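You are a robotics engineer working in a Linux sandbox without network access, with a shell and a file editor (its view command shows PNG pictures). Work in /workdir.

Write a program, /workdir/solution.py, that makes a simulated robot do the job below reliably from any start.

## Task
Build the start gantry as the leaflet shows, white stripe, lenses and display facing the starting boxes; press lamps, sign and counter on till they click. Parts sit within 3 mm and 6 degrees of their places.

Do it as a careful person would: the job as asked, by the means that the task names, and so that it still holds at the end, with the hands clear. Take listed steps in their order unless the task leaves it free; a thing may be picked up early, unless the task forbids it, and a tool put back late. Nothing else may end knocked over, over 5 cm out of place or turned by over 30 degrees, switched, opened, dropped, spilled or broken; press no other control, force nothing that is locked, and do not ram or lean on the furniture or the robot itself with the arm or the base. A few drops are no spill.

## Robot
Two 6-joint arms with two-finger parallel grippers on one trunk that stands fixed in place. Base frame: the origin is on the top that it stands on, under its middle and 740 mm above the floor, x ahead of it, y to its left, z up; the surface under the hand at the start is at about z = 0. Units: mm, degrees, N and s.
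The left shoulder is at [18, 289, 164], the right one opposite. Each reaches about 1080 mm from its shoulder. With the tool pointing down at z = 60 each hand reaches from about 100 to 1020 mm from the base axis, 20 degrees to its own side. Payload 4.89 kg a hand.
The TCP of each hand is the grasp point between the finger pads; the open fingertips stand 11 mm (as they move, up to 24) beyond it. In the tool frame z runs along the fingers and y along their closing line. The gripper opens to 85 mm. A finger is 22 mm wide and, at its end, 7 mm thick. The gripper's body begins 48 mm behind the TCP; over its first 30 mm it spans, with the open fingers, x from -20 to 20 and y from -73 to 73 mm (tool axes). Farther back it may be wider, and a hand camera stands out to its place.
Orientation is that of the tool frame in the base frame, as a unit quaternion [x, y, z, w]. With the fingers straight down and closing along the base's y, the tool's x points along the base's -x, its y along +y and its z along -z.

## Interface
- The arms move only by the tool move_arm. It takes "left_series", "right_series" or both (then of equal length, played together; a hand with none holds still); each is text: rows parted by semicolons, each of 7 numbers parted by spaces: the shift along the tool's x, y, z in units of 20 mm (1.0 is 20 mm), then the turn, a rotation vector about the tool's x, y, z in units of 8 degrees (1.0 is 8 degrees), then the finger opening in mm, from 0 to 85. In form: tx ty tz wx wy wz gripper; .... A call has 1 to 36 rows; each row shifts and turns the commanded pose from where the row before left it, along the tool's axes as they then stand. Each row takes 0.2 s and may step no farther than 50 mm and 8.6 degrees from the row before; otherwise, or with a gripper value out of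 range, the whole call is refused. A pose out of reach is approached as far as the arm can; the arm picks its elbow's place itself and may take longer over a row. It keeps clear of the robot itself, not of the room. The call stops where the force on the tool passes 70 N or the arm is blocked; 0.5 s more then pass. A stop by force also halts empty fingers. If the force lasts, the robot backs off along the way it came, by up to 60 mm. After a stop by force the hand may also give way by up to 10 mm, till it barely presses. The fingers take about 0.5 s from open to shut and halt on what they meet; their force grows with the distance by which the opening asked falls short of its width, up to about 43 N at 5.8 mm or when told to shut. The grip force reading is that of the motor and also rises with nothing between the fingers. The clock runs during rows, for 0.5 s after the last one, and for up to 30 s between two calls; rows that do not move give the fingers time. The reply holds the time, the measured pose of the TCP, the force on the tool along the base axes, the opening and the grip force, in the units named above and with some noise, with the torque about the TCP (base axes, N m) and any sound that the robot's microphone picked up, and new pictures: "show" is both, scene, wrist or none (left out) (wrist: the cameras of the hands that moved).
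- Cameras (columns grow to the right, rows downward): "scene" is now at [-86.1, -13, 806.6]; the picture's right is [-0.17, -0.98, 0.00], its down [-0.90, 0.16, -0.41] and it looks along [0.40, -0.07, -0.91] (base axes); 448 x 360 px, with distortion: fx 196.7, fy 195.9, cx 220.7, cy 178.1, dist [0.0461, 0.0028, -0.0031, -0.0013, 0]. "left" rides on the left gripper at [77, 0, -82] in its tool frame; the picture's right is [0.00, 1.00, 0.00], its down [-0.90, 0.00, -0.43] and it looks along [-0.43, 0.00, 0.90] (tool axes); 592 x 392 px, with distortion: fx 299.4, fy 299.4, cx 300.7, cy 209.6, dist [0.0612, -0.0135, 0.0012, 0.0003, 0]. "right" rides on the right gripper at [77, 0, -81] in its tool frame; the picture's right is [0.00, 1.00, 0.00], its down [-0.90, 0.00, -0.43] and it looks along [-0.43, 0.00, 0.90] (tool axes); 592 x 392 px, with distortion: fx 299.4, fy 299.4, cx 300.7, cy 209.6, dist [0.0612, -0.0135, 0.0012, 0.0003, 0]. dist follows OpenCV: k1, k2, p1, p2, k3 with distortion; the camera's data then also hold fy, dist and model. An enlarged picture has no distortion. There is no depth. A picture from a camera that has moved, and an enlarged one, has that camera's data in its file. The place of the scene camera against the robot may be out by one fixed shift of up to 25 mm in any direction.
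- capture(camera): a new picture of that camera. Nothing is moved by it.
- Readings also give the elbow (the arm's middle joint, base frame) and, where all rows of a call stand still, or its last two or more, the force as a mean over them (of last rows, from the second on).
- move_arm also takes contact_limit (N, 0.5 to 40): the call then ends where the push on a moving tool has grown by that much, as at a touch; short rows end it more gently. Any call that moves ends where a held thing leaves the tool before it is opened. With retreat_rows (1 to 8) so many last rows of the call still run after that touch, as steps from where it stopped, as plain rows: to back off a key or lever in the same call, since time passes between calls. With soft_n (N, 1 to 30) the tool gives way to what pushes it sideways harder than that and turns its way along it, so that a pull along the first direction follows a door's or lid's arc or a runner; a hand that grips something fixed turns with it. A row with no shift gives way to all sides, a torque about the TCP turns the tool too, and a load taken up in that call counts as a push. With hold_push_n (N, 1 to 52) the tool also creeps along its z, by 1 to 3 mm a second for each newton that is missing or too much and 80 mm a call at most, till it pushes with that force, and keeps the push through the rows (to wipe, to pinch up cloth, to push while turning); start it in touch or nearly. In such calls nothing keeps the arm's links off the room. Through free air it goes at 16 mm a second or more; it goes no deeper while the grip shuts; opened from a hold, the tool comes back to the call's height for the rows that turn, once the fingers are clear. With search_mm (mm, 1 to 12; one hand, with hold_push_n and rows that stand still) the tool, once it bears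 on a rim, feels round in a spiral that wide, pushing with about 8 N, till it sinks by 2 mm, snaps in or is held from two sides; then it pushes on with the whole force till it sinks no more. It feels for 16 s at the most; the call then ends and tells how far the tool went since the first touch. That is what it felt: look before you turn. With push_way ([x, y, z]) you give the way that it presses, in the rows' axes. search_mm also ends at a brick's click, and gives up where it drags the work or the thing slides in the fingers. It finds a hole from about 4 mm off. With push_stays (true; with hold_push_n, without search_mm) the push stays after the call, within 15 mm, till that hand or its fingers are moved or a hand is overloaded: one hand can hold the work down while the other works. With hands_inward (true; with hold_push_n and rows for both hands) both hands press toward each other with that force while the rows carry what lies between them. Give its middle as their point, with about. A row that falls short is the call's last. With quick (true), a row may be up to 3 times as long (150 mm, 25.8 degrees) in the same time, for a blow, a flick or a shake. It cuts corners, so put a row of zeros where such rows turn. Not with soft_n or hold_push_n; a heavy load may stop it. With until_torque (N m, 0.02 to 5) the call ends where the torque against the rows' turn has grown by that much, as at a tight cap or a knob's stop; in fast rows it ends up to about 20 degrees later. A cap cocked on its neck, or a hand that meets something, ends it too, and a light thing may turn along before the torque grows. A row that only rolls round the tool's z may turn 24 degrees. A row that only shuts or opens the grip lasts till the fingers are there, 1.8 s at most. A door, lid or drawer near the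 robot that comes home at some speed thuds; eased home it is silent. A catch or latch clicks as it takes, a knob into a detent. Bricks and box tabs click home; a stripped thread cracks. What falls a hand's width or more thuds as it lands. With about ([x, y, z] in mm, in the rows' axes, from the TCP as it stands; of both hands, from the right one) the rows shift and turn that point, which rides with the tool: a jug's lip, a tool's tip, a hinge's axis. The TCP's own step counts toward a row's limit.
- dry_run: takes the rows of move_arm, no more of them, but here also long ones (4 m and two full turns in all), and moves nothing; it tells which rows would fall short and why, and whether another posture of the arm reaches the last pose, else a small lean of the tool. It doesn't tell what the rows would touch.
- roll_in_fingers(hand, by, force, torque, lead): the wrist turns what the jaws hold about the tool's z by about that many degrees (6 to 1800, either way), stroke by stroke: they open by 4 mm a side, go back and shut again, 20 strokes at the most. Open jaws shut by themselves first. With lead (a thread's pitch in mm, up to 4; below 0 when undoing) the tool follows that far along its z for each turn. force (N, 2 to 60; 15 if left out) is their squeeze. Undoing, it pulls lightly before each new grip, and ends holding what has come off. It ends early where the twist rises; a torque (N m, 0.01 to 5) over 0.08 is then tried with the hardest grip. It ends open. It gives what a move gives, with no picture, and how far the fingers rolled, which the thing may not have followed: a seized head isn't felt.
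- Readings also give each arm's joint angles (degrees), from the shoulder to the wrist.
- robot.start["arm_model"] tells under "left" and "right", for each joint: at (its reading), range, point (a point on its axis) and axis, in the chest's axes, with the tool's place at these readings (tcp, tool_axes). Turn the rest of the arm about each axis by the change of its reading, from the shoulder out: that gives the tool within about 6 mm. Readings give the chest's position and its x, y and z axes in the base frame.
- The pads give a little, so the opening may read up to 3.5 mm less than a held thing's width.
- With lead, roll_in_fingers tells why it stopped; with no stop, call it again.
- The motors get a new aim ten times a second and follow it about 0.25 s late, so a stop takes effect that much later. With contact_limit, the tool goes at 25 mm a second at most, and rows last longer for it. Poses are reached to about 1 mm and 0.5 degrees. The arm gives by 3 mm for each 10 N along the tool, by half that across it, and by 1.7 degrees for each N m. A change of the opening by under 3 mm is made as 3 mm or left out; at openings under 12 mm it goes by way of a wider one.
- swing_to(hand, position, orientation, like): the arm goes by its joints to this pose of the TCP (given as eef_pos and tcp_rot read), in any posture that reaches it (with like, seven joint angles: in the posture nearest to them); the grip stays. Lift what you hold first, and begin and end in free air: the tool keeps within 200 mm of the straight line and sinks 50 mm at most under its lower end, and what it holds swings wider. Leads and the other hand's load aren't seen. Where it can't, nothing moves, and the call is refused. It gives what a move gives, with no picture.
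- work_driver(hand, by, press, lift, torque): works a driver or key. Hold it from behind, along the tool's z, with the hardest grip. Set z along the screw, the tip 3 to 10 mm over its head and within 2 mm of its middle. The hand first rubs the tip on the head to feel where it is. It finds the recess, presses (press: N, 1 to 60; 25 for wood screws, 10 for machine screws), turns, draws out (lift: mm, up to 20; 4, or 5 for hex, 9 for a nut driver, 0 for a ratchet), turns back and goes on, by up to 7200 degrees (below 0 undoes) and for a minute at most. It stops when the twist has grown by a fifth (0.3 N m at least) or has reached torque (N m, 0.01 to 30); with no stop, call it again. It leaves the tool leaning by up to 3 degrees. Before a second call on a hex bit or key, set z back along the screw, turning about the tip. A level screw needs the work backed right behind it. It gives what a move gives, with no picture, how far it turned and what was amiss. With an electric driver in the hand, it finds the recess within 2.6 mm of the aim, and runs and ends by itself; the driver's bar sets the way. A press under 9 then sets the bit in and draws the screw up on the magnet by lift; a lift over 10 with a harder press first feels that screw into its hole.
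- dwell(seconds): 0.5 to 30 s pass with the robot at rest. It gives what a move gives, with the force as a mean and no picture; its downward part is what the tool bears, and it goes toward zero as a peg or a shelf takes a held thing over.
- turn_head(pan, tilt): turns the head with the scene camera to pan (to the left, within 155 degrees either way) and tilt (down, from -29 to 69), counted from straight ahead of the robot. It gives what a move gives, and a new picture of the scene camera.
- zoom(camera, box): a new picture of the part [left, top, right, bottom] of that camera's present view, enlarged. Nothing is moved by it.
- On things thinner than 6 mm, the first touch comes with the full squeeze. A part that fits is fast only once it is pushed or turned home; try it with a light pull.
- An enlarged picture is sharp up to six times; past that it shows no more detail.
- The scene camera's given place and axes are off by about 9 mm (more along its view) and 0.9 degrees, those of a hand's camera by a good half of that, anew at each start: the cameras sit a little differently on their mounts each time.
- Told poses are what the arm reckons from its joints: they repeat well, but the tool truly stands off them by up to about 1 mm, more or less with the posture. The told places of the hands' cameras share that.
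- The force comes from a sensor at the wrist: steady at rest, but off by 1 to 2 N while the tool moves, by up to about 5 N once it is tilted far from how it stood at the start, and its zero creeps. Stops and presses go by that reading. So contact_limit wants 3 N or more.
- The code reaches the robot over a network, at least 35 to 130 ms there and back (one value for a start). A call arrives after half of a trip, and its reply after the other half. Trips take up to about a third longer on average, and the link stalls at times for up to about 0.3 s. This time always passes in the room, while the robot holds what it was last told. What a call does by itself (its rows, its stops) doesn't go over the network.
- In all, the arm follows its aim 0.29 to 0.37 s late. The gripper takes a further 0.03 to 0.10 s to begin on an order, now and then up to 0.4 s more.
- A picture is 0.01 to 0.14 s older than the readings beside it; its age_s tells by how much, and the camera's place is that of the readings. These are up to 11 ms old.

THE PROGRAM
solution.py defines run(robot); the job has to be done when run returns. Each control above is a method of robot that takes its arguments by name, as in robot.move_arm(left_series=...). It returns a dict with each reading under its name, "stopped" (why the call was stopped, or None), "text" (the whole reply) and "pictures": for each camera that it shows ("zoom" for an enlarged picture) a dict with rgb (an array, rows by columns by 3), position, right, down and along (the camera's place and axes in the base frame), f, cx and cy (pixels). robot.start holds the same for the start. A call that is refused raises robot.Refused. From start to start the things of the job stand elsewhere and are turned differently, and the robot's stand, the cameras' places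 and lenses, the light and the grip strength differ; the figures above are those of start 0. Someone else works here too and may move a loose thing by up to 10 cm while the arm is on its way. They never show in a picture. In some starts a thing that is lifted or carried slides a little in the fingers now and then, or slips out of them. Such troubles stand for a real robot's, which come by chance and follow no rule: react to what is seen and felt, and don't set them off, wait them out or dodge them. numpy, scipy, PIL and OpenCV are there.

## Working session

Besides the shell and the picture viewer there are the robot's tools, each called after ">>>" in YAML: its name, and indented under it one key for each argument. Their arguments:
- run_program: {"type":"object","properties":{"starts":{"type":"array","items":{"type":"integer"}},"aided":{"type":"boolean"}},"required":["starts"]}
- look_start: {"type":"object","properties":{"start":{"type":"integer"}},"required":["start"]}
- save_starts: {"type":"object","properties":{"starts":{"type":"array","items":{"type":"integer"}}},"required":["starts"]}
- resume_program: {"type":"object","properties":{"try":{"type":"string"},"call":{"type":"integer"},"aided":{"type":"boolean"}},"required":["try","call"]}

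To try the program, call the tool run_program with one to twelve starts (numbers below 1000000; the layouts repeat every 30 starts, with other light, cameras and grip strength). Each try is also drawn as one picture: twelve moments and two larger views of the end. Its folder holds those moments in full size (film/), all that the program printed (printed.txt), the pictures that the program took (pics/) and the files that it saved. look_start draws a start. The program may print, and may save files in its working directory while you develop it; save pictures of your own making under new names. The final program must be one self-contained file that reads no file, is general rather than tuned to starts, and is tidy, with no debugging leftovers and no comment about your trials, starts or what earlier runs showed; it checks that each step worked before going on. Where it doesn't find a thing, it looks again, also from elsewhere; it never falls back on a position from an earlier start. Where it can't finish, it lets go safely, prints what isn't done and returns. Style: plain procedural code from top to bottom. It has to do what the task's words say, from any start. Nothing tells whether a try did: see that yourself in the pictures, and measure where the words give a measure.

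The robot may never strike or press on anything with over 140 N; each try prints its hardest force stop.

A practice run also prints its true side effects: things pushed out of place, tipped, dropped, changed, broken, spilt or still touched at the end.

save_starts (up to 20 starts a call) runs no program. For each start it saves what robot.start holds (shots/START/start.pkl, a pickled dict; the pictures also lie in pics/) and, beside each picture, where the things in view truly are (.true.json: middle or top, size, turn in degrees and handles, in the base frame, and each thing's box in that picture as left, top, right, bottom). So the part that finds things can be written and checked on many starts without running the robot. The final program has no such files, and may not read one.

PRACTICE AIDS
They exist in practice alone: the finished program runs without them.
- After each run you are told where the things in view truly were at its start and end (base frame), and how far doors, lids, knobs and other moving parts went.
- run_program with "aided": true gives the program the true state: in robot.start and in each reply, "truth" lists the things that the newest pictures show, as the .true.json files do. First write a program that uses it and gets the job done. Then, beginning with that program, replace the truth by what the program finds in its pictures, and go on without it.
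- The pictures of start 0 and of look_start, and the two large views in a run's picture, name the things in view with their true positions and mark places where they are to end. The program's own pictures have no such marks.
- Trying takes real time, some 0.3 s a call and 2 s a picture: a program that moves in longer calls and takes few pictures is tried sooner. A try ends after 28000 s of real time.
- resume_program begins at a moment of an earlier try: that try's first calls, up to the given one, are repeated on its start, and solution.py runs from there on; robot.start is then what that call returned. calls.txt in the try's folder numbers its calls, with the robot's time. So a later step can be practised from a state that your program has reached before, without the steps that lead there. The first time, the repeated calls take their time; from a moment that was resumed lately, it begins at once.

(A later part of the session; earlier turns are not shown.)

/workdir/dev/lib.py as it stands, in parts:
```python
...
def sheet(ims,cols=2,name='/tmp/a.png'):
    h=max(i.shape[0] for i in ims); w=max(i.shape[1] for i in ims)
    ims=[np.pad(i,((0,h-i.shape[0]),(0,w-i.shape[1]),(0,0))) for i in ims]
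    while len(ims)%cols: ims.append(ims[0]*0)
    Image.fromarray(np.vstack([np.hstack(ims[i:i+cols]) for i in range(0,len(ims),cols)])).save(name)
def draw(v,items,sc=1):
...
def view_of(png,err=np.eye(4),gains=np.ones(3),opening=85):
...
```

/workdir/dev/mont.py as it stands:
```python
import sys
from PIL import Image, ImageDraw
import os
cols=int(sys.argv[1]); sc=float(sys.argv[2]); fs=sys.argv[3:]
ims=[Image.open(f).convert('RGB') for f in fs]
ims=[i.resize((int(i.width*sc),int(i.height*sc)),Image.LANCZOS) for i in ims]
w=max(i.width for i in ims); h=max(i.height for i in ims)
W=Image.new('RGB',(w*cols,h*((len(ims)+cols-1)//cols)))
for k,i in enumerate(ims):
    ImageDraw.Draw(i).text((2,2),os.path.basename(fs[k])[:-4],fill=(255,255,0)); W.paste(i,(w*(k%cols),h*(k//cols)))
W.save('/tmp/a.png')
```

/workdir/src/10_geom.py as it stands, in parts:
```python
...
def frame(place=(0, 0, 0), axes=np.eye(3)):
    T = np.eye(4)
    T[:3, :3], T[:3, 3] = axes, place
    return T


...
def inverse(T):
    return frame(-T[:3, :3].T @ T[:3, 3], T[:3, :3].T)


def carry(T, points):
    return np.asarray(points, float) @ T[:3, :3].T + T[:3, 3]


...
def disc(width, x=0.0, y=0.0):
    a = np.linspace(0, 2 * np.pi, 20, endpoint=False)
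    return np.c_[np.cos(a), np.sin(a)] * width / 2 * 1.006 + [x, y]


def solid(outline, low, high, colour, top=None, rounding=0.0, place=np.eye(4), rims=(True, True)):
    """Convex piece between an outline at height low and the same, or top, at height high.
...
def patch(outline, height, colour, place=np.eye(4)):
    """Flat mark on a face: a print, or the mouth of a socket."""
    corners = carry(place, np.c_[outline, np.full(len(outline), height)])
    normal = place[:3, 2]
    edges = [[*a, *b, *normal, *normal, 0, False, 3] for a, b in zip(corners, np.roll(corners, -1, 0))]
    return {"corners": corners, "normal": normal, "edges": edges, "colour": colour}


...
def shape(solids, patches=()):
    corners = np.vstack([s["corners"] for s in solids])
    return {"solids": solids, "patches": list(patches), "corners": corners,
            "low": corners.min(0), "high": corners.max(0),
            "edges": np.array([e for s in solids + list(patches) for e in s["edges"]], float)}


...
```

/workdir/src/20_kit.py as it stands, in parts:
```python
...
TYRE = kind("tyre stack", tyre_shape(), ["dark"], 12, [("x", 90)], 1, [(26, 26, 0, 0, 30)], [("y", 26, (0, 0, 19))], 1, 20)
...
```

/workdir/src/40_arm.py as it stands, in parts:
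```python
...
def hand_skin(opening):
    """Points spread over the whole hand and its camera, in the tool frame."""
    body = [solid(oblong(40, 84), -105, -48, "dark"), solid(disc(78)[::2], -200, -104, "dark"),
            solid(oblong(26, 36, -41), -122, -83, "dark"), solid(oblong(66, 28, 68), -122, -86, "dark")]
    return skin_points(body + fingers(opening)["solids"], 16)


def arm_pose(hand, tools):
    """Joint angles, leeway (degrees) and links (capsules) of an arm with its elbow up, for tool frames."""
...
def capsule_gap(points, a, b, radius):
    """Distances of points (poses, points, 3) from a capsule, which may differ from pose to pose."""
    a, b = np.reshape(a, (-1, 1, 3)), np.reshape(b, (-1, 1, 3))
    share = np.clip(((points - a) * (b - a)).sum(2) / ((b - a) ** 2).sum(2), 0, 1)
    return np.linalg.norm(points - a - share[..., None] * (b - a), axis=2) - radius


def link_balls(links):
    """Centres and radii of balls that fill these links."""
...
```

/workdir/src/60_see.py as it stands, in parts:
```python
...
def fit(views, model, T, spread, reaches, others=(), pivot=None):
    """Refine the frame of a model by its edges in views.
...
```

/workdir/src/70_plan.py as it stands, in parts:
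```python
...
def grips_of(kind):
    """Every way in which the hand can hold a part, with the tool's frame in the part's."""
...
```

```bash
cd /workdir/runs/013_start0; cat log.txt | cut -c1-260
```

```text
spot beam [ 157. -199.   16.] 0.76 [(381, 0.9)]
spot red lamp [233.  67.  16.] 0.93 [(91, 1.0), (83, 1.0), (23, 0.61)]
spot yellow lamp [241. -31.  16.] 0.93 [(117, 0.9), (103, 0.93), (37, 0.56)]
spot green lamp [474. -83.  13.] 0.84 [(150, 0.93), (50, 0.8), (18, 0.53)]
spot sign [432. 106.  24.] 0.58 [(-58, 0.34)]
spot sign [432. 106.  24.] 0.58 [(-56, 0.35)]
spot sign [428. 104.  24.] 0.57 [(-63, 0.33)]
spot sign [204. 211.  24.] 0.56 [(-184, 0.08)]
spot sign [434. 204.  24.] 0.53 [(-198, 0.01)]
spot tyre stack [438.  18.  17.] 0.68 [(231, 0.91)]
spot tower [391.  98.  70.] 0.8 [(153, 0.76)]
spot tower [219. 196.  70.] 0.76 [(-277, 0.15)]
spot tower [231. 298.  70.] 0.73 [(-348, 0.1)]
spot tower [267. 196.  70.] 0.71 [(-303, 0.16)]
spot barrier [587.  95.  17.] 0.82 [(400, 0.94)]
spot barrier [ 471. -167.   17.] 0.73 [(414, 0.79)]
spot sign [ 584. -170.   24.] 0.46 [(-167, 0.12)]
spot tyre stack [ 458. -299.   17.] 0.69 [(77, 0.67)]
spot tower [583.  16.  70.] 0.76 [(-203, 0.19)]
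spot tower [510. 196.  70.] 0.75 [(-326, 0.14)]
spot tower [583. -14.  70.] 0.74 [(-320, 0.1)]
spot tower [ 616. -183.   70.] 0.66 [(-259, 0.14)]
spot tower [ 582. -144.   70.] 0.65 [(-220, 0.19)]
spot lap counter [ 476. -439.   11.] 0.81 [(218, 0.98), (51, 0.64), (34, 0.77)]
spot sign [ 403. -396.    8.] 0.66 [(1261, 0.93)]
spot tower [ 483. -374.   70.] 0.89 [(231, 0.9)]
take barrier right [ 470.7 -167.3   17. ] 0.9 0.8 0.1 0
in hand barrier 0.83 0.83 [ 0.1 -0.1  0.4] [-0.  -0.1  0. ]
in hand barrier 0.85 0.85 [-0.  -0.   0.1] [ 0.   0.1 -0. ]
support 0.89 [ 0.   0.4 -0.2] [0. 0. 0.]
  push [-0.5 -0.3 -0.3] [0.8, -0.9, 4.1] ['chest position: [0.1, 0.1, 164.1]', 'chest axes: [[1.0, 0.0, 0.0001], [0.0, 1.0, 0.0], [-0.0001, 0.0, 1.0]]', 'head pan, tilt: [-9.9, 65.9]'] None
  push [-0.5 -0.3 -0.3] [0.8, -0.9, 4.1] ['chest position: [0.1, 0.1, 164.1]', 'chest axes: [[1.0, 0.0, 0.0001], [0.0, 1.0, 0.0], [-0.0001, 0.0, 1.0]]', 'head pan, tilt: [-9.9, 65.9]'] None
  push [-0.5 -0.3 -0.3] [0.8, -0.9, 4.1] ['chest position: [0.1, 0.1, 164.1]', 'chest axes: [[1.0, 0.0, 0.0001], [0.0, 1.0, 0.0], [-0.0001, 0.0, 1.0]]', 'head pan, tilt: [-9.9, 65.9]'] None
seat barrier -0.3 False
take barrier right [586.6  94.7  15. ] 0.88 0.7 0.2 0
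in hand barrier 0.87 0.87 [-0.1 -0.1  0.1] [-0.1 -0.3  0. ]
in hand barrier 0.87 0.87 [ 0. -0. -0.] [-0.   0.1  0. ]
support 0.92 [-0.6  0.  -0.2] [-0. -0.  0.]
  push [ 0.2 -0.2 -0.3] [-3.6, -0.5, 9.0] ['chest position: [0.1, 0.1, 164.1]', 'chest axes: [[1.0, 0.0, 0.0001], [0.0, 1.0, 0.0], [-0.0001, 0.0, 1.0]]', 'head pan, tilt: [-9.9, 65.9]'] None
  push [ 0.2 -0.2 -0.3] [-3.6, -0.5, 9.0] ['chest position: [0.1, 0.1, 164.1]', 'chest axes: [[1.0, 0.0, 0.0001], [0.0, 1.0, 0.0], [-0.0001, 0.0, 1.0]]', 'head pan, tilt: [-9.9, 65.9]'] None
  push [ 0.2 -0.2 -0.3] [-3.6, -0.5, 9.0] ['chest position: [0.1, 0.1, 164.1]', 'chest axes: [[1.0, 0.0, 0.0001], [0.0, 1.0, 0.0], [-0.0001, 0.0, 1.0]]', 'head pan, tilt: [-9.9, 65.9]'] None
seat barrier -0.3 False
take tyre stack right [435.8  17.5  17. ] 0.79 0.4 1.2 1
in hand tyre stack 0.62 0.78 [-3.4  0.1  5.1] [ 0.   1.1 -0. ]
in hand tyre stack 0.8 0.8 [ 0.2  0.  -0.2] [ 0.   0.2 -0. ]
support 0.95 [ 0.3 -0.1 -0. ] [ 0. -0.  0.]
  push [-0.3  2.3 12.8] [0.4, 2.4, 1.0] ['chest axes: [[1.0, 0.0, 0.0], [0.0, 1.0, 0.0], [0.0, 0.0, 1.0]]', 'head pan, tilt: [-9.9, 65.9]', "stopped in row 7 (right hand): the force on the tool changed by as much as was asked; the commanded pose now lies on th
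  push [-0.3  2.3 12.8] [0.4, 2.4, 1.0] ['chest axes: [[1.0, 0.0, 0.0], [0.0, 1.0, 0.0], [0.0, 0.0, 1.0]]', 'head pan, tilt: [-9.9, 65.9]', "stopped in row 7 (right hand): the force on the tool changed by as much as was asked; the commanded pose now lies on th
  push [-0.1  2.7 12.4] [-4.1, 5.7, 13.9] ['chest position: [0.1, 0.1, 164.1]', 'chest axes: [[1.0, 0.0, 0.0001], [0.0, 1.0, 0.0], [-0.0001, 0.0, 1.0]]', 'head pan, tilt: [-9.9, 65.9]'] None
seat tyre stack 12.4 False
in hand tyre stack 0.62 0.73 [ 6.  -0.2 -4.6] [ -0. -19.  -0.]
support 0.94 [ 0.3 -0.   0. ] [ 0. -0.  0.]
  push [ 0.7  0.7 22.9] [0.8, 0.5, 2.6] ['chest axes: [[1.0, 0.0, 0.0], [0.0, 1.0, 0.0], [0.0, 0.0, 1.0]]', 'head pan, tilt: [-9.9, 65.9]', "stopped in row 4 (right hand): the force on the tool changed by as much as was asked; the commanded pose now lies on th
  push [-0.2  3.9 13.1] [0.8, -0.5, 1.9] ['chest axes: [[1.0, 0.0, 0.0], [0.0, 1.0, 0.0], [0.0, 0.0, 1.0]]', 'head pan, tilt: [-9.9, 65.9]', 'stopped in row 8 (right hand): it sank and bears again, or is held from two sides; the commanded pose is now the measu
  push [-0.3  3.9 12.6] [-1.3, -3.5, 14.1] ['chest position: [0.1, 0.1, 164.1]', 'chest axes: [[1.0, 0.0, 0.0001], [0.0, 1.0, 0.0], [-0.0001, 0.0, 1.0]]', 'head pan, tilt: [-9.9, 65.9]'] None
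seat tyre stack 12.6 False
in hand tyre stack 0.74 0.74 [-0.1 -0.1  0.1] [-0.  -0.1 -0. ]
support 0.93 [0.1 0.1 0. ] [ 0. -0.  0.]
  push [ 0.5  1.3 22.5] [-0.5, 0.6, 2.1] ['chest axes: [[1.0, 0.0, 0.0], [0.0, 1.0, 0.0], [0.0, 0.0, 1.0]]', 'head pan, tilt: [-9.9, 65.9]', "stopped in row 4 (right hand): the force on the tool changed by as much as was asked; the commanded pose now lies on t
  push [-0.1  3.5 12.8] [0.9, -0.4, 2.2] ['chest axes: [[1.0, 0.0, 0.0], [0.0, 1.0, 0.0], [0.0, 0.0, 1.0]]', 'head pan, tilt: [-9.9, 65.9]', 'stopped in row 8 (right hand): it sank and bears again, or is held from two sides; the commanded pose is now the measu
  push [-0.2  3.6 12. ] [-2.0, -4.0, 14.8] ['chest position: [0.1, 0.1, 164.1]', 'chest axes: [[1.0, 0.0, 0.0001], [0.0, 1.0, 0.0], [-0.0001, 0.0, 1.0]]', 'head pan, tilt: [-9.9, 65.9]'] None
seat tyre stack 12.0 False
in hand tyre stack 0.73 0.73 [-0.1 -0.   0.1] [ 0.  -0.2  0. ]
set down tyre stack [ 0.5 -0.   4.3] [437.  17.   2.] 17
spot tyre stack [433.  15.  17.] 0.82 [(261, 0.99)]
take tyre stack right [432.5  14.7  17. ] 0.85 0.2 1.5 1
in hand tyre stack 0.8 0.8 [-0.7  0.   1. ] [-0.   0.4  0. ]
in hand tyre stack 0.9 0.9 [-0.4 -0.   0.4] [-0.  -0.1  0. ]
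support 0.95 [-0.4 -0.2 -0. ] [ 0. -0.  0.]
  push [-0.4  0.9 -1.9] [0.5, 2.8, 1.2] ['chest position: [0.1, 0.1, 164.1]', 'chest axes: [[1.0, 0.0, 0.0], [0.0, 1.0, 0.0], [0.0, 0.0, 1.0]]', 'head pan, tilt: [-9.9, 65.9]'] None
  push [-0.4  0.9 -1.9] [0.5, 2.8, 1.2] ['chest position: [0.1, 0.1, 164.1]', 'chest axes: [[1.0, 0.0, 0.0], [0.0, 1.0, 0.0], [0.0, 0.0, 1.0]]', 'head pan, tilt: [-9.9, 65.9]'] None
  push [-0.4  0.9 -1.9] [0.5, 2.8, 1.2] ['chest position: [0.1, 0.1, 164.1]', 'chest axes: [[1.0, 0.0, 0.0], [0.0, 1.0, 0.0], [0.0, 0.0, 1.0]]', 'head pan, tilt: [-9.9, 65.9]'] None
seat tyre stack -1.9 False
take tyre stack right [ 456.8 -297.6   17. ] 0.83 0.5 1.7 1
in hand tyre stack 0.63 0.76 [-6.3  0.   9.8] [ 0.   3.8 -0. ]
in hand tyre stack 0.68 0.85 [ 4.7 -0.  -5.9] [ 0.  -4.2  0. ]
support 0.95 [-0.6  0.1  0. ] [-0.  -0.   0.2]
  push [ 0.4 -2.3 13.9] [-1.0, -3.1, 2.6] ['chest axes: [[1.0, 0.0, 0.0], [0.0, 1.0, 0.0], [0.0, 0.0, 1.0]]', 'head pan, tilt: [-9.9, 65.9]', "stopped in row 6 (right hand): the force on the tool changed by as much as was asked; the commanded pose now lies on 
  push [ 0.4 -2.3 13.9] [-1.0, -3.1, 2.6] ['chest axes: [[1.0, 0.0, 0.0], [0.0, 1.0, 0.0], [0.0, 0.0, 1.0]]', 'head pan, tilt: [-9.9, 65.9]', "stopped in row 6 (right hand): the force on the tool changed by as much as was asked; the commanded pose now lies on 
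  push [ 0.3 -2.4 13.6] [-2.2, -7.5, 12.6] ['chest position: [0.1, 0.1, 164.1]', 'chest axes: [[1.0, 0.0, 0.0001], [0.0, 1.0, -0.0001], [-0.0001, 0.0001, 1.0]]', 'head pan, tilt: [-9.9, 65.9]'] None
seat tyre stack 13.6 False
in hand tyre stack 0.94 0.94 [ 0.4  0.  -0.4] [-0.   0.7  0. ]
support 0.95 [-0.8  0.4  0. ] [-0.  -0.   0.2]
  push [ 0.7 -1.7 14.9] [-0.3, -2.4, 2.2] ['chest axes: [[1.0, 0.0, 0.0], [0.0, 1.0, 0.0], [0.0, 0.0, 1.0]]', 'head pan, tilt: [-9.9, 65.9]', "stopped in row 6 (right hand): the force on the tool changed by as much as was asked; the commanded pose now lies on 
  push [ 0.7 -1.7 14.9] [-0.3, -2.4, 2.2] ['chest axes: [[1.0, 0.0, 0.0], [0.0, 1.0, 0.0], [0.0, 0.0, 1.0]]', 'head pan, tilt: [-9.9, 65.9]', "stopped in row 6 (right hand): the force on the tool changed by as much as was asked; the commanded pose now lies on 
  push [ 0.5 -2.3 14. ] [-2.8, -7.5, 14.2] ['chest position: [0.1, 0.1, 164.1]', 'chest axes: [[1.0, 0.0, 0.0001], [0.0, 1.0, -0.0001], [-0.0001, 0.0001, 1.0]]', 'head pan, tilt: [-9.9, 65.9]'] None
seat tyre stack 14.0 False
in hand tyre stack 0.9 0.9 [ 0.4 -0.  -0.3] [-0.   0.3  0. ]
support 0.95 [-0.7  0.4  0. ] [-0.  -0.   0.2]
  push [ 0.5 -1.6 14.7] [0.0, -1.0, 1.6] ['chest axes: [[1.0, 0.0, 0.0], [0.0, 1.0, 0.0], [0.0, 0.0, 1.0]]', 'head pan, tilt: [-9.9, 65.9]', "stopped in row 6 (right hand): the force on the tool changed by as much as was asked; the commanded pose now lies on t
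  push [ 0.5 -1.6 14.7] [0.0, -1.0, 1.6] ['chest axes: [[1.0, 0.0, 0.0], [0.0, 1.0, 0.0], [0.0, 0.0, 1.0]]', 'head pan, tilt: [-9.9, 65.9]', "stopped in row 6 (right hand): the force on the tool changed by as much as was asked; the commanded pose now lies on t
  push [ 0.4 -1.9 14.4] [-4.2, -3.9, 12.6] ['chest position: [0.1, 0.1, 164.1]', 'chest axes: [[1.0, 0.0, 0.0001], [0.0, 1.0, -0.0001], [-0.0001, 0.0001, 1.0]]', 'head pan, tilt: [-9.9, 65.9]'] None
seat tyre stack 14.4 False
in hand tyre stack 0.77 0.77 [-0.3  0.   0. ] [-0.   1.8  0. ]
set down tyre stack [ 0.  -0.5 -1.9] [ 457. -298.    2.] 3
take tyre stack right [ 455.3 -298.2   17. ] 0.8 0.8 0.9 1
in hand tyre stack 0.79 0.79 [-0.3 -0.   1. ] [-0.1 -0.9 -0. ]
in hand tyre stack 0.85 0.85 [-0.7  0.   0.6] [-0.   1.4  0. ]
support 0.93 [-0.8  0.2  0. ] [-0.  -0.   0.1]
  push [ 0.1 -1.1 -1.6] [-0.8, -3.7, 3.4] ['chest position: [0.1, 0.1, 164.1]', 'chest axes: [[1.0, 0.0, 0.0], [0.0, 1.0, 0.0], [0.0, 0.0, 1.0]]', 'head pan, tilt: [-9.9, 65.9]'] None
  push [ 0.1 -1.1 -1.6] [-0.8, -3.7, 3.4] ['chest position: [0.1, 0.1, 164.1]', 'chest axes: [[1.0, 0.0, 0.0], [0.0, 1.0, 0.0], [0.0, 0.0, 1.0]]', 'head pan, tilt: [-9.9, 65.9]'] None
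  push [ 0.1 -1.1 -1.6] [-0.8, -3.7, 3.4] ['chest position: [0.1, 0.1, 164.1]', 'chest axes: [[1.0, 0.0, 0.0], [0.0, 1.0, 0.0], [0.0, 0.0, 1.0]]', 'head pan, tilt: [-9.9, 65.9]'] None
seat tyre stack -1.6 False
take tower right [391.5  98.3  70. ] 0.76 0.8 0.5 0
in hand tower 0.64 0.64 [-0.3 -0.1  0.2] [-0.  -0.2 -0. ]
in hand tower 0.66 0.66 [-0.1 -0.   0.1] [ 0.1  0.1 -0. ]
support 0.96 [-0.2  0.2 -0. ] [ 0. -0. -0.]
  push [-0.6 -0.5 -0.2] [-2.1, -2.4, 5.7] ['chest position: [0.1, 0.1, 164.1]', 'chest axes: [[1.0, 0.0, 0.0001], [0.0, 1.0, 0.0], [-0.0001, 0.0, 1.0]]', 'head pan, tilt: [-9.9, 65.9]'] None
  push [-0.6 -0.5 -0.2] [-2.1, -2.4, 5.7] ['chest position: [0.1, 0.1, 164.1]', 'chest axes: [[1.0, 0.0, 0.0001], [0.0, 1.0, 0.0], [-0.0001, 0.0, 1.0]]', 'head pan, tilt: [-9.9, 65.9]'] None
  push [-0.6 -0.5 -0.2] [-2.1, -2.4, 5.7] ['chest position: [0.1, 0.1, 164.1]', 'chest axes: [[1.0, 0.0, 0.0001], [0.0, 1.0, 0.0], [-0.0001, 0.0, 1.0]]', 'head pan, tilt: [-9.9, 65.9]'] None
seat tower -0.2 False
take tower right [ 482.  -372.9   70. ] 0.81 0.6 0.4 0
in hand tower 0.68 0.68 [ 0.1 -0.2  0.4] [ 0.1  0.1 -0. ]
in hand tower 0.67 0.67 [-0.1 -0.1  0.2] [ 0.1  0.  -0. ]
support 0.97 [-0.5 -0.3 -0.1] [-0.  -0.   0.1]
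  push [ 0.1 -0.4  0. ] [-1.2, -0.5, 5.8] ['chest position: [0.1, 0.1, 164.1]', 'chest axes: [[1.0, 0.0, 0.0001], [0.0, 1.0, -0.0001], [-0.0001, 0.0001, 1.0]]', 'head pan, tilt: [-9.9, 65.9]'] None
  push [ 0.1 -0.4  0. ] [-1.2, -0.5, 5.8] ['chest position: [0.1, 0.1, 164.1]', 'chest axes: [[1.0, 0.0, 0.0001], [0.0, 1.0, -0.0001], [-0.0001, 0.0001, 1.0]]', 'head pan, tilt: [-9.9, 65.9]'] None
  push [ 0.1 -0.4  0. ] [-1.2, -0.5, 5.8] ['chest position: [0.1, 0.1, 164.1]', 'chest axes: [[1.0, 0.0, 0.0001], [0.0, 1.0, -0.0001], [-0.0001, 0.0001, 1.0]]', 'head pan, tilt: [-9.9, 65.9]'] None
seat tower 0.0 False
take red lamp right [232.9  65.5  13. ] 0.78 0.4 1.1 33
in hand red lamp 0.92 0.92 [-1.   0.   0.7] [ 0.   1.4 -0. ]
in hand red lamp 0.93 0.93 [-0.4  0.  -0. ] [ 0.   1.2 -0. ]
set down red lamp [ 0.  -0.3  0. ] [222.  71.   2.] 57
take yellow lamp right [239.3 -32.9  13. ] 0.95 2.0 1.5 30
in hand yellow lamp 0.91 0.91 [-0.7  0.   0.2] [-0.   0.2  0. ]
in hand yellow lamp 0.91 0.91 [-0.1 -0.   0.2] [-0. -0.  0.]
set down yellow lamp [-0.3  0.1  0.8] [221. -48.   2.] 60
take green lamp right [475.1 -84.5  13. ] 0.96 0.3 2.3 1
in hand green lamp 0.55 0.83 [ 1.1 -0.1 -4.2] [-0.   2.1 -0. ]
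in hand green lamp 0.9 0.9 [-0.2  0.   0.6] [-0.   0.6  0. ]
set down green lamp [-0.   0.1  1.3] [478.  63.  15.] 3
spot green lamp [402. 106.  14.] 0.92 [(170, 0.94), (168, 0.89), (97, 0.69)]
take green lamp right [403.8 105.4  13. ] 0.96 1.1 1.6 45
in hand green lamp 0.65 0.99 [ 0.3 -0.1  0.8] [ 0.  -1.5 -0. ]
in hand green lamp 0.97 0.97 [-0.  -0.   0.6] [ 0.   2.2 -0. ]
set down green lamp [ 0.5  0.4 -0.4] [458.  99.   2.] 46
take sign right [ 402.2 -395.4    8. ] 0.99 0.5 1.1 3
in hand sign 0.88 0.88 [-0.1 -0.1  0.8] [-0.   0.3 -0. ]
in hand sign 0.96 0.96 [-0.1  0.   0.1] [-0.   0.1 -0. ]
set down sign [ 0.1  0.5 -0.3] [ 509. -301.   12.] 4
take sign right [ 489.8 -289.4    8. ] 0.96 0.7 0.9 3
in hand sign 0.94 0.94 [-0.3 -0.1  0.6] [ 0.1  0.3 -0.1]
in hand sign 0.92 0.92 [-0.1  0.   0.1] [ 0.   0.1 -0. ]
set down sign [-0.2 -0.4  0.9] [ 509. -129.   12.] 4
take sign right [ 490.  -140.8    8. ] 0.96 0.5 1.0 3
in hand sign 0.96 0.96 [-0.9 -0.1  0.6] [-0.1  0.3  0.1]
in hand sign 0.89 0.89 [-0.1  0.   0.1] [-0.   0.1 -0. ]
set down sign [ 0.1  0.3 -0.2] [351.  89.  12.] 4
take sign right [340.4  69.8   7.9] 0.98 0.4 0.7 3
in hand sign 0.88 0.88 [-0.1 -0.   0.4] [-0.1  0.2  0.1]
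in hand sign 0.96 0.96 [-0.1 -0.   0.1] [-0.   0.2  0. ]
set down sign [ 0.5  0.3 -0.4] [509.  21.  12.] 4
take sign right [490.6   9.7   7.9] 0.96 0.4 1.0 3
in hand sign 0.91 0.91 [-0.3 -0.1  0.4] [-0.1  0.5  0. ]
in hand sign 0.9 0.9 [-0.  -0.   0.1] [-0.   0.1 -0. ]
set down sign [ 0.3  0.7 -0.3] [351.  89.  12.] 4
take sign right [340.6  69.7   8. ] 0.97 0.3 0.7 3
in hand sign 0.98 0.98 [ 0.2 -0.1  2.8] [ 0.  -4.4 -0. ]
in hand sign 0.97 0.97 [-0.1  0.   0.2] [ 0. -0. -0.]
set down sign [ 0.1 -0.1 -0.3] [509.  21.  12.] 9
take sign right [490.2   9.3   8. ] 0.96 0.4 1.0 3
in hand sign 0.91 0.91 [-0.4 -0.1  0.6] [-0.   0.6 -0. ]
in hand sign 0.93 0.93 [-0.   0.   0.1] [-0.  0. -0.]
set down sign [-0.  -0.2 -0.2] [351.  89.  12.] 4
take sign right [340.4  69.3   7.9] 0.96 0.4 0.5 3
in hand sign 0.9 0.9 [-0.3 -0.   0.5] [ 0.  -0.1 -0.1]
in hand sign 0.97 0.97 [-0.1 -0.   0.1] [-0.   0.1 -0. ]
set down sign [ 0.   0.1 -0.3] [509.  21.  12.] 4
take sign right [489.9   9.7   8. ] 0.96 0.4 0.9 3
in hand sign 0.91 0.91 [ 0.1 -0.1  0.5] [-0.1  0.3  0.1]
in hand sign 0.91 0.91 [-0.1 -0.   0.1] [-0.   0.2  0. ]
set down sign [ 0.5 -0.1 -0.2] [351.  89.  12.] 4
take sign right [340.8  69.3   7.9] 0.97 0.2 0.9 3
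in hand sign 0.91 0.91 [-0.1 -0.1  0.5] [-0.   0.5 -0. ]
in hand sign 0.96 0.96 [-0.1 -0.   0.1] [-0.1  0.2 -0. ]
set down sign [-0.4  0.8 -0.2] [509.  21.  12.] 4
take sign right [489.7  10.2   8. ] 0.96 0.3 1.0 3
in hand sign 0.9 0.9 [-0.2 -0.   0.2] [-0.1  0.8  0.1]
in hand sign 0.91 0.91 [-0.  -0.   0.1] [-0.  0.  0.]
set down sign [ 0.   0.1 -0.2] [351.  89.  12.] 4
take sign right [340.4  69.6   7.9] 0.97 0.1 1.0 3
in hand sign 0.91 0.91 [-0.5 -0.1  0.6] [ 0.   0.5 -0.1]
in hand sign 0.92 0.92 [-0.1 -0.   0.1] [-0.   0.3 -0. ]
set down sign [ 0.2  0.2 -0.3] [509.  21.  12.] 4
take sign right [490.1   9.7   8. ] 0.97 0.5 1.0 3
in hand sign 0.9 0.9 [-0.  -0.1  0.3] [-0.1  0.3  0.1]
in hand sign 0.98 0.98 [-0.1 -0.   0.2] [-0.1  0.2 -0. ]
set down sign [ 0.   0.2 -0. ] [351.  89.  12.] 4
take sign right [340.4  69.6   7.9] 0.97 0.1 0.6 3
in hand sign 0.91 0.91 [-0.1 -0.1  0.4] [ 0.   0.2 -0.1]
in hand sign 0.92 0.92 [-0.  -0.   0.1] [ 0.   0.1 -0. ]
set down sign [-0.5  0.2 -0.2] [509.  21.  12.] 4
take lap counter right [ 475.6 -439.2   11. ] 0.96 0.8 0.6 0
in hand lap counter 0.94 0.94 [-0.1 -0.   0.3] [ 0.   0.  -0.1]
in hand lap counter 0.96 0.96 [-0.   0.   0.4] [-0.  -1.4 -0. ]
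set down lap counter [-0.1 -0.3  0. ] [ 504. -298.   11.] 1
take lap counter right [ 489.9 -290.1   11. ] 0.97 0.4 0.1 0
in hand lap counter 0.97 0.97 [0.5 0.  0.5] [ 0.1 -1.3 -0.1]
in hand lap counter 0.95 0.95 [-0.  -0.  -0.2] [ 0.1  1.5 -0.1]
set down lap counter [ 0.5 -0.  -0.3] [ 474. -448.   11.] 1
take lap counter right [ 460.9 -440.1   11. ] 0.97 0.5 0.2 1
in hand lap counter 0.96 0.96 [ 0.4 -0.1  0.3] [-0.1  0.4  0.1]
in hand lap counter 0.97 0.97 [-0.  -0.   0.3] [-0.  -1.7  0. ]
set down lap counter [0.5 0.2 0.1] [ 504. -298.   11.] 1
take lap counter right [ 490.6 -289.7   11. ] 0.97 0.5 0.2 1
in hand lap counter 0.95 0.95 [0.3 0.  0.8] [-0.  -1.1  0.1]
in hand lap counter 0.92 0.92 [0.5 0.1 0.7] [ 0.  -0.9 -0.1]
set down lap counter [ 0.1 -0.4  0.3] [ 474. -448.   11.] 2
take lap counter right [ 460.8 -440.2   11. ] 0.97 0.6 0.3 1
in hand lap counter 0.96 0.96 [ 0.2 -0.   0.3] [-0.1  0.5  0. ]
in hand lap counter 0.96 0.96 [-0.1 -0.   0.3] [-0.  -1.6  0. ]
set down lap counter [-0.   0.2 -0.2] [ 504. -298.   11.] 1
take lap counter right [ 490.  -289.5   11. ] 0.93 1.1 0.1 0
in hand lap counter 0.96 0.96 [ 0.  -0.   0.5] [ 0.1 -1.1 -0.1]
in hand lap counter 0.96 0.96 [-0.  -0.   0.1] [ 0.  -0.1 -0. ]
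set down lap counter [ 0.1  0.2 -0.2] [ 474. -448.   11.] 2
take lap counter right [ 459.6 -439.5   11. ] 0.97 0.6 0.2 0
in hand lap counter 0.95 0.95 [ 0.1 -0.   0.2] [-0.   0.2  0. ]
in hand lap counter 0.96 0.96 [-0. -0.  0.] [-0.  0.  0.]
set down lap counter [ 0.8 -0.2 -0.4] [ 504. -298.   11.] 0
take lap counter right [ 490.9 -289.7   11. ] 0.93 1.1 0.1 0
in hand lap counter 0.97 0.97 [ 0.  -0.   0.7] [ 0.  -1.4 -0. ]
in hand lap counter 0.96 0.96 [-0.1 -0.  -0.2] [-0.   1.5  0. ]
set down lap counter [ 0.3 -0.2 -0.1] [ 474. -448.   11.] 0
take lap counter right [ 459.9 -440.3   11. ] 0.97 1.0 0.4 1
in hand lap counter 0.95 0.95 [-0.1 -0.   0.4] [ 0.1  0.4 -0.1]
in hand lap counter 0.96 0.96 [ 0.2 -0.   1.1] [ 0.  -3.4 -0. ]
set down lap counter [-0.1  0.1  0.1] [ 504. -298.   11.] 3
take lap counter right [ 490.1 -289.9   10.9] 0.97 0.4 0.2 0
in hand lap counter 0.95 0.95 [ 0.  -0.   0.6] [ 0.1 -1.2 -0.1]
in hand lap counter 0.96 0.96 [-0.1 -0.   0.1] [ 0.  -0.1 -0. ]
set down lap counter [ 0.2 -0.2 -0.1] [ 474. -448.   11.] 1
take lap counter right [ 460.3 -440.    11. ] 0.97 0.4 0.2 1
in hand lap counter 0.95 0.95 [ 0.1 -0.   0.4] [-0.1  0.4  0.1]
in hand lap counter 0.93 0.93 [-0. -0.  0.] [-0.  -0.1  0. ]
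set down lap counter [-0.  -0.  -0.2] [ 504. -298.   11.] 1
take lap counter right [ 490.  -290.1   11. ] 0.97 0.8 0.0 0
in hand lap counter 0.96 0.96 [ 0.1 -0.   0.8] [ 0.1 -1.5 -0.1]
in hand lap counter 0.96 0.96 [-0.1 -0.  -0.2] [ 0.   1.5 -0. ]
set down lap counter [-0.3  0.1 -0.3] [ 474. -448.   11.] 0
take lap counter right [ 459.5 -439.7   11. ] 0.97 0.9 0.2 1
in hand lap counter 0.97 0.97 [-0.4 -0.   0. ] [-0.   0.4  0. ]
in hand lap counter 0.97 0.97 [-0.  -0.   0.3] [-0.  -1.6  0. ]
set down lap counter [ 0.1 -0.2  0.1] [ 504. -298.   11.] 1
take lap counter right [ 490.  -289.4   11. ] 0.96 1.0 0.1 0
in hand lap counter 0.97 0.97 [ 0.  -0.   0.6] [ 0.  -1.2  0. ]
in hand lap counter 0.96 0.96 [-0.1 -0.   0.1] [-0.  -0.1 -0. ]
set down lap counter [ 0.1  0.4 -0.2] [ 474. -448.   11.] 1
take beam right [ 155.7 -200.6   13.9] 0.84 0.3 0.1 0
take beam right [ 155.7 -200.4   13.9] 0.86 0.4 0.1 1
take beam right [ 155.7 -200.5   13.9] 0.88 0.2 0.3 1
take beam right [ 156.  -200.6   13.9] 0.89 0.3 0.3 1
take beam right [ 156.  -200.5   14. ] 0.89 0.1 0.2 1
take beam right [ 156.1 -200.3   14. ] 0.89 0.4 0.2 1
take beam right [ 155.9 -200.4   14. ] 0.89 0.2 0.3 1
take beam right [ 155.7 -200.4   14. ] 0.87 0.2 0.1 1
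take beam right [ 156.  -200.5   14. ] 0.88 0.2 0.2 1
take beam right [ 155.7 -200.5   14. ] 0.89 0.3 0.2 1
take beam right [ 155.9 -200.3   14.1] 0.88 0.2 0.2 1
take beam right [ 155.7 -200.3   14.1] 0.88 0.4 0.2 1
take beam right [ 156.  -200.4   14.1] 0.88 0.2 0.2 1
take beam right [ 156.1 -200.4   14.1] 0.88 0.2 0.3 1
```

View /workdir/runs/013_start0/film.png

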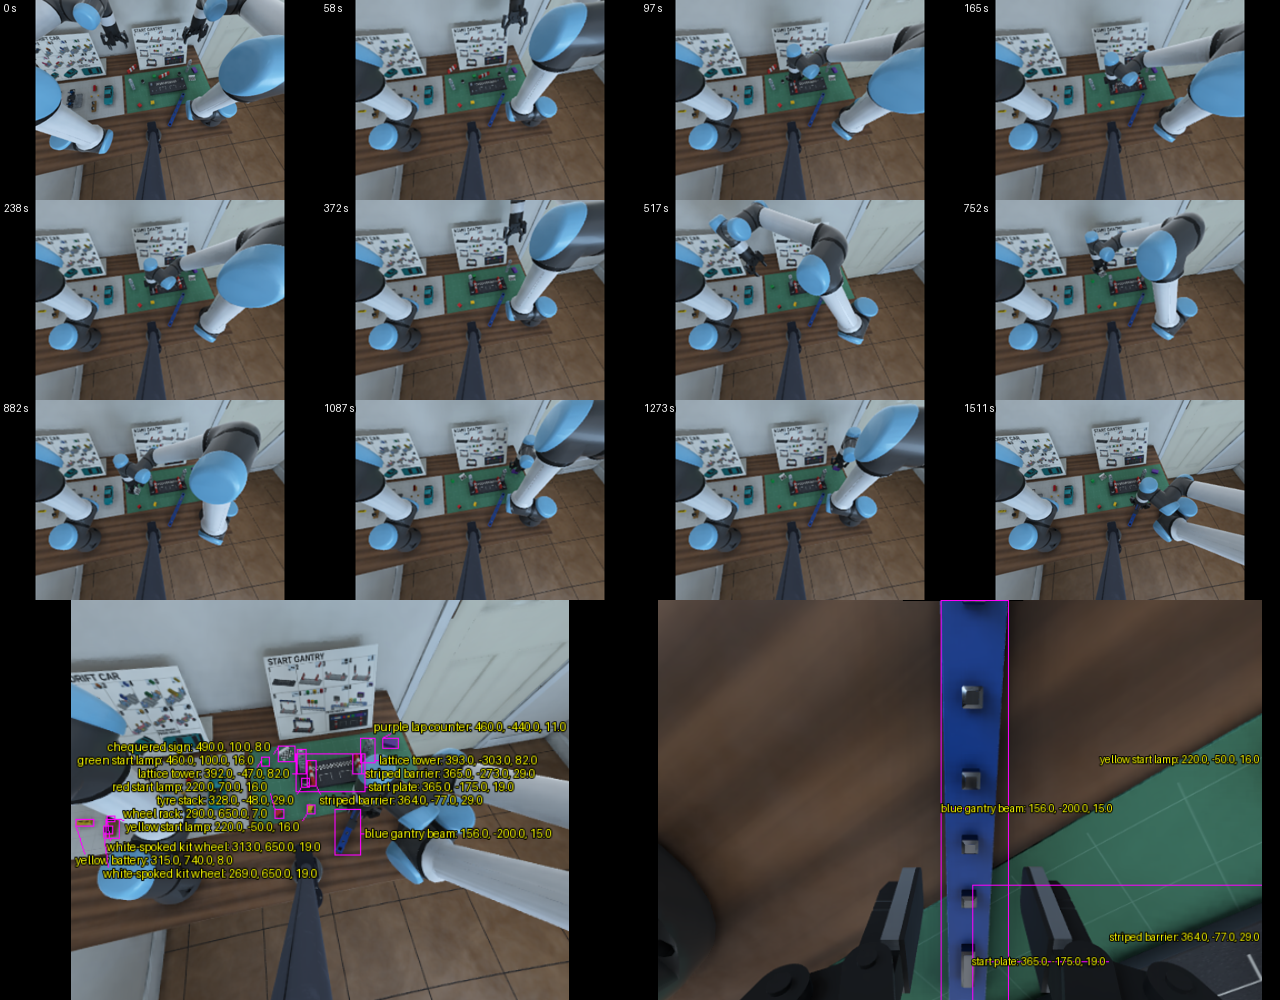

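```bash
cd /workdir/runs/013_start0; ls; tail -12 calls.txt | cut -c1-220; ls pics | wc -l; ls pics | sed -n 1,400p | grep png | tr '\n' ' ' | cut -c1-1500
```

```text
calls.txt
film
film.png
log.txt
pics
printed.txt
room.pkl
solution.py
944 1490.2 s zoom
945 1491.3 s move_arm
946 1493.3 s move_arm
947 1494.5 s move_arm
948 1500.1 s move_arm
949 1500.3 s capture
950 1500.4 s zoom
951 1506.5 s move_arm
952 1506.6 s zoom
953 1507.8 s move_arm
954 1509.8 s move_arm
955 1511.0 s move_arm
694
000_left.png 000_right.png 000_scene.png 006_right.png 007_zoom.png 010_zoom.png 012_zoom.png 015_zoom.png 017_zoom.png 020_zoom.png 022_zoom.png 025_right.png 026_zoom.png 027_zoom.png 028_zoom.png 029_zoom.png 030_zoom.png 031_zoom.png 032_zoom.png 033_zoom.png 034_zoom.png 035_zoom.png 037_zoom.png 038_zoom.png 039_zoom.png 040_zoom.png 042_right.png 043_zoom.png 044_zoom.png 046_zoom.png 047_zoom.png 048_zoom.png 049_zoom.png 050_zoom.png 051_zoom.png 052_zoom.png 055_right.png 056_zoom.png 057_zoom.png 058_zoom.png 061_right.png 063_right.png 066_right.png 068_right.png 069_zoom.png 072_zoom.png 078_zoom.png 082_zoom.png 083_right.png 091_right.png 092_zoom.png 095_zoom.png 1002_right.png 1003_zoom.png 1005_zoom.png 1011_right.png 1012_zoom.png 1014_zoom.png 101_zoom.png 105_zoom.png 106_right.png 113_right.png 114_zoom.png 117_zoom.png 122_zoom.png 126_zoom.png 127_right.png 135_zoom.png 136_right.png 145_zoom.png 146_right.png 156_zoom.png 161_zoom.png 163_right.png 164_zoom.png 167_right.png 168_zoom.png 170_zoom.png 176_zoom.png 179_zoom.png 180_right.png 187_right.png 188_zoom.png 191_zoom.png 196_zoom.png 200_zoom.png 201_right.png 208_zoom.png 209_right.png 217_zoom.png 218_right.png 226_zoom.png 231_zoom.png 233_right.png 234_zoom.png 237_zoom.png 242_zoom.png 245_zoom.png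 246_right.png 253_right.png 254_zoom.png 256_zoom.png 262_zoom.png 265_zoom.png 266_right.png 273_right.png 274_zoom.png 276_zoom.png 281_zoom.png 284_zoom.png 285_right.png 292_right.png 293_z
```

```bash
cd /workdir/runs/013_start0/pics; python3 ../../../dev/mont.py 3 0.75 122_zoom.png 126_zoom.png 135_zoom.png 176_zoom.png 196_zoom.png 200_zoom.png 127_right.png 201_right.png 1014_zoom.png; cat 122_zoom.json | head -c 600
```

```text
{"position": [363.0, -13.4, 152.8], "right": [-0.3952, 0.9186, -0.0044], "down": [0.8188, 0.3545, 0.4516], "along": [0.4164, 0.1749, -0.8923], "f": 678.8, "cx": 277.7, "cy": 9.7, "age_s": 0.044}
```

View /tmp/a.png

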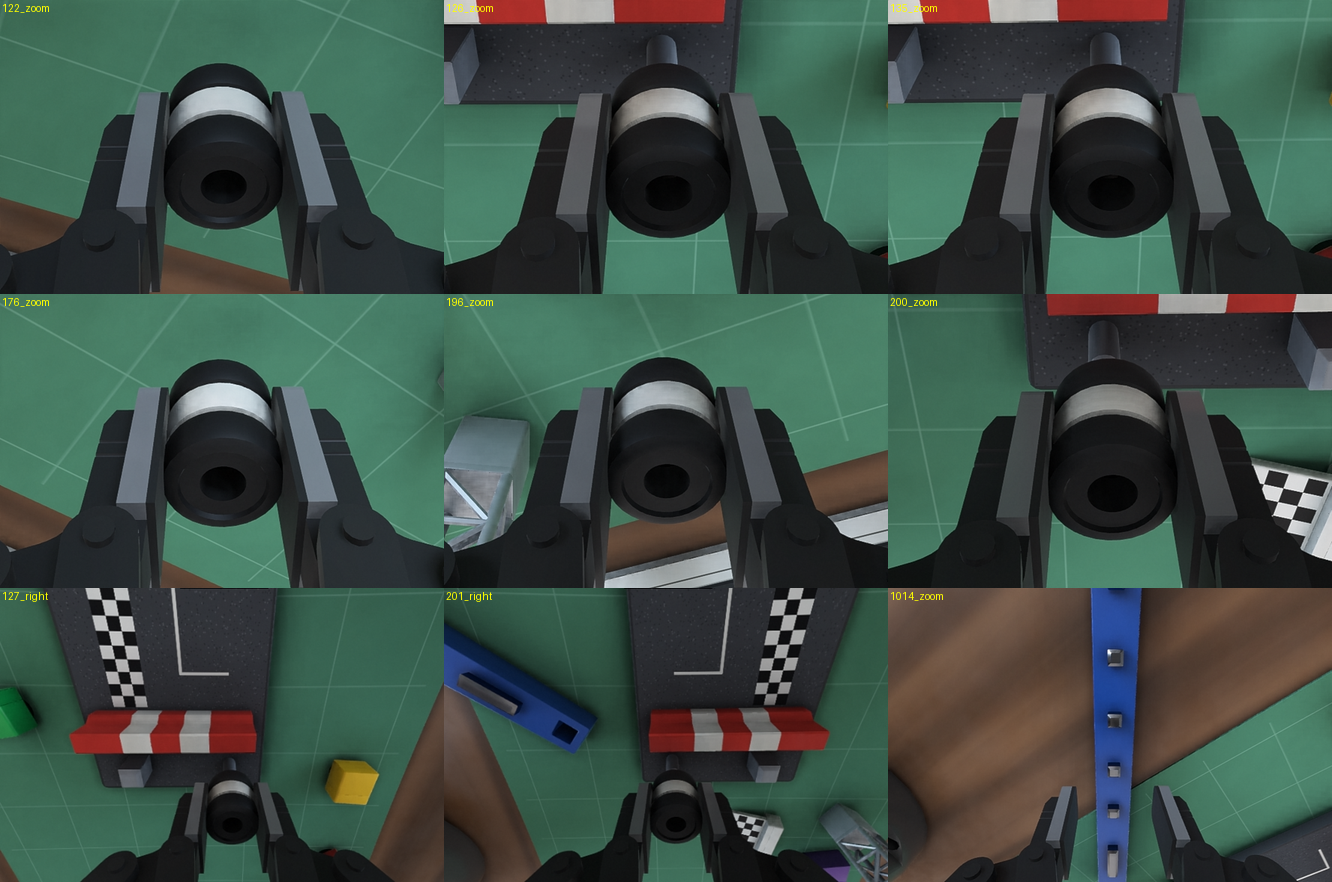

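```bash
cd /workdir; cat > /tmp/t.py <<'E'
exec(open('/workdir/dev/lib.py').read())
v=view_of('runs/013_start0/pics/1014_zoom.png')
T=v['tool']; print(T)
for d in (0,20,45):
    j,l,links=arm_pose('right',(T@frame([0,0,d]))[None]); print(j,l)
    pts=carry(T@frame([0,0,d]),hand_skin(40))[None]
    print([round(float(capsule_gap(pts,*k).min())) for k in links[:6]])
    c,r=link_balls(links[6:])
    print([round(float((capsule_gap(c,*k)-r).min())) for k in links[:5]])
E
python3 /tmp/t.py; cat shots/0/pics/*right.true.json | head -c 700; ls shots/0 shots/0/pics
```

```text
[[  -0.81    0.59    0.01  156.04]
 [   0.59    0.81   -0.01 -200.29]
 [  -0.01   -0.     -1.     75.51]
 [   0.      0.      0.      1.  ]]
[[ 33.19 -33.99 154.54 120.7   90.64  69.47]] [5.46]
[118, 111, 72, 80, 409, 90]
[177, 68, 76, 66, 284]
[[ 33.13 -30.39 156.94 126.71  90.64  69.41]] [3.06]
[113, 110, 76, 84, 409, 90]
[158, 53, 59, 51, 285]
[[ 33.05 -24.43 159.76 135.48  90.64  69.32]] [0.24]
[106, 110, 84, 93, 408, 90]
[135, 34, 39, 33, 286]
{"time_s": 0.0, "things": [{"name": "striped barrier", "centre": [587.0, 94.0, 15.0], "size": [20.0, 100.0, 30.0], "yaw": -142.0, "tilt": 0, "foot_top_z": [0.0, 30.0]}, {"name": "tyre stack", "centre": [435.0, 18.0, 17.0], "size": [26.0, 26.0, 30.0], "yaw": -164.0, "tilt": 0, "foot_top_z": [2.0, 32.0]}, {"name": "lattice tower", "centre": [392.0, 99.0, 70.0], "size": [24.0, 24.0, 136.0], "yaw": -69.0, "tilt": 0, "foot_top_z": [2.0, 138.0]}, {"name": "striped barrier", "centre": [470.0, -168.0, 17.0], "size": [20.0, 100.0, 30.0], "yaw": 19.0, "tilt": 0, "foot_top_z": [2.0, 32.0], "box": [424, 73, 546, 126]}, {"name": "tyre stack", "centre": [457.0, -297.0, 17.0], "size": [26.0, 26.0, 30.0], "shots/0:
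pics
start.pkl

shots/0/pics:
000_left.json
000_left.png
000_left.true.json
000_right.json
000_right.png
000_right.true.json
000_scene.json
000_scene.png
000_scene.true.json
```

```bash
cd /workdir; cat > /tmp/t.py <<'E'
exec(open('/workdir/dev/lib.py').read())
ims=[]
for n in ('176','200'):
    v=view_of(f'runs/013_start0/pics/{n}_zoom.png',opening=26)
    g=[g for g in grips_of(TYRE) if g['last'] and g['cost']==0 and g['frame'][2,2]<-0.999][0]
    T=v['tool']@inverse(g['frame'])
    T2,found,m=fit([v],TYRE,T,[3,3,3,0.3,0.3,0.3],(3,2,1.3,0.9,0.7))
    print(found,(inverse(v['tool'])@T2)[:3,3],(inverse(v['tool'])@T)[:3,3])
    v2=dict(v); v2['rgb']=(np.sqrt(v['rgb']/255.)*255).astype(np.uint8)
    ims.append(draw(v2,[(TYRE,T2)],2.5)[150:900,450:1050])
sheet(ims)
E
python3 /tmp/t.py
```

```text
0.6090909090909091 [-0.75  3.01 32.39] [ 0.    0.   31.96]
0.43346007604562736 [ 1.04  1.11 31.37] [ 0.   -0.   31.96]
```

View /tmp/a.png

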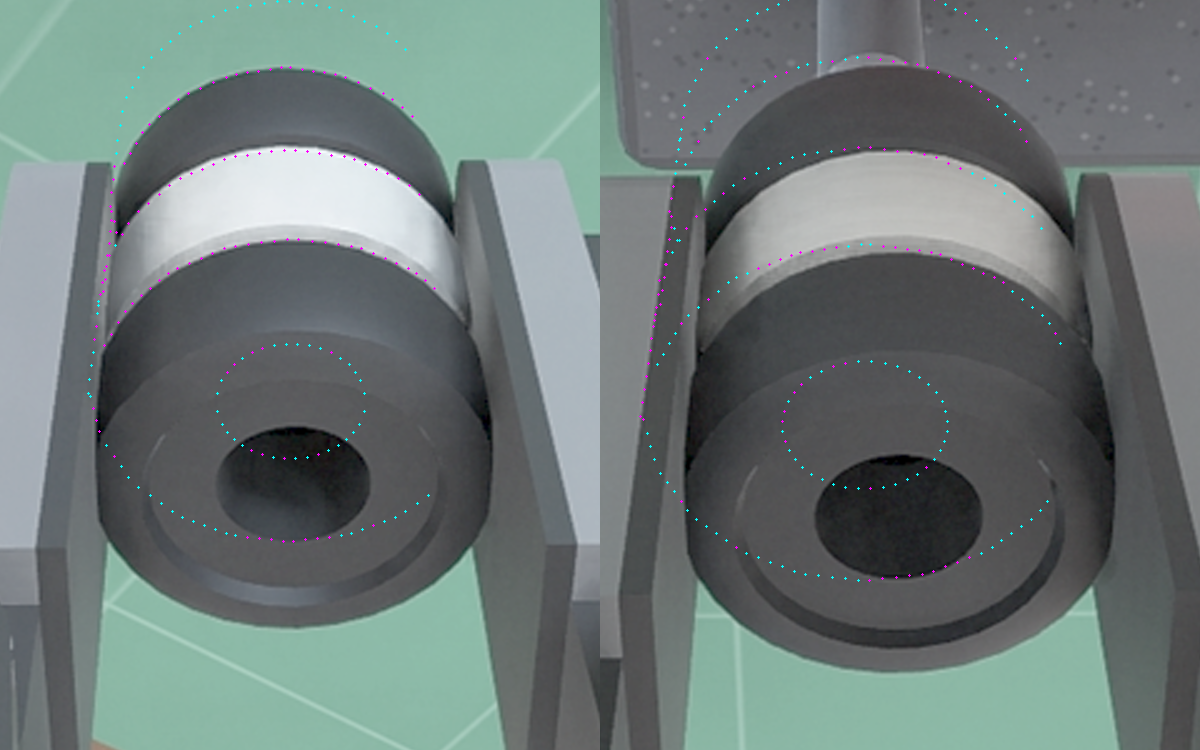

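```bash
cd /workdir; cat > /tmp/t.py <<'E'
exec(open('/workdir/dev/lib.py').read())
def tyre2(ch=2.0,cz=1.0,hub=19.4,rec=1.0,hole=9.6):
    solids=[]
    for k,col in enumerate(("dark","pale","dark")):
        z=10*k
        solids+=[solid(disc(26),z+cz,z+10-cz,col,rims=(True,k==1 or k==2))]
    solids+=[solid(disc(26),30-cz,30,"dark",top=disc(26-2*ch),rims=(False,False))]
    return shape(solids,[patch(disc(hole),30-rec,"dark")])
ims=[]
g=[g for g in grips_of(TYRE) if g['last'] and g['cost']==0 and g['frame'][2,2]<-0.999][0]
for n in ('176','200'):
    v=view_of(f'runs/013_start0/pics/{n}_zoom.png',opening=26); v['hand']=[]
    T=v['tool']@inverse(g['frame'])
    M=tyre2()
    best=max((fit([v],M,v['tool']@frame([x,y,z])@inverse(g['frame']),[3,3,3,0.3,0.3,0.3],(2,1.3,0.9,0.7)) for x in (-9,-6,-3) for y in (0,2,4) for z in (-4,0,4)),key=lambda r:r[1])
    T2=best[0]
    print(best[1],(inverse(v['tool'])@T2)[:3,3],(inverse(v['tool'])@T)[:3,3])
    v2=dict(v); v2['rgb']=(np.sqrt(v['rgb']/255.)*255).astype(np.uint8)
    ims.append(draw(v2,[(M,T2)],2.5)[150:900,450:1050])
sheet(ims)
E
python3 /tmp/t.py
```

```text
0.9174603174603174 [-4.83  3.16 28.63] [ 0.    0.   31.96]
0.846820809248555 [-4.44  3.12 28.97] [ 0.   -0.   31.96]
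```

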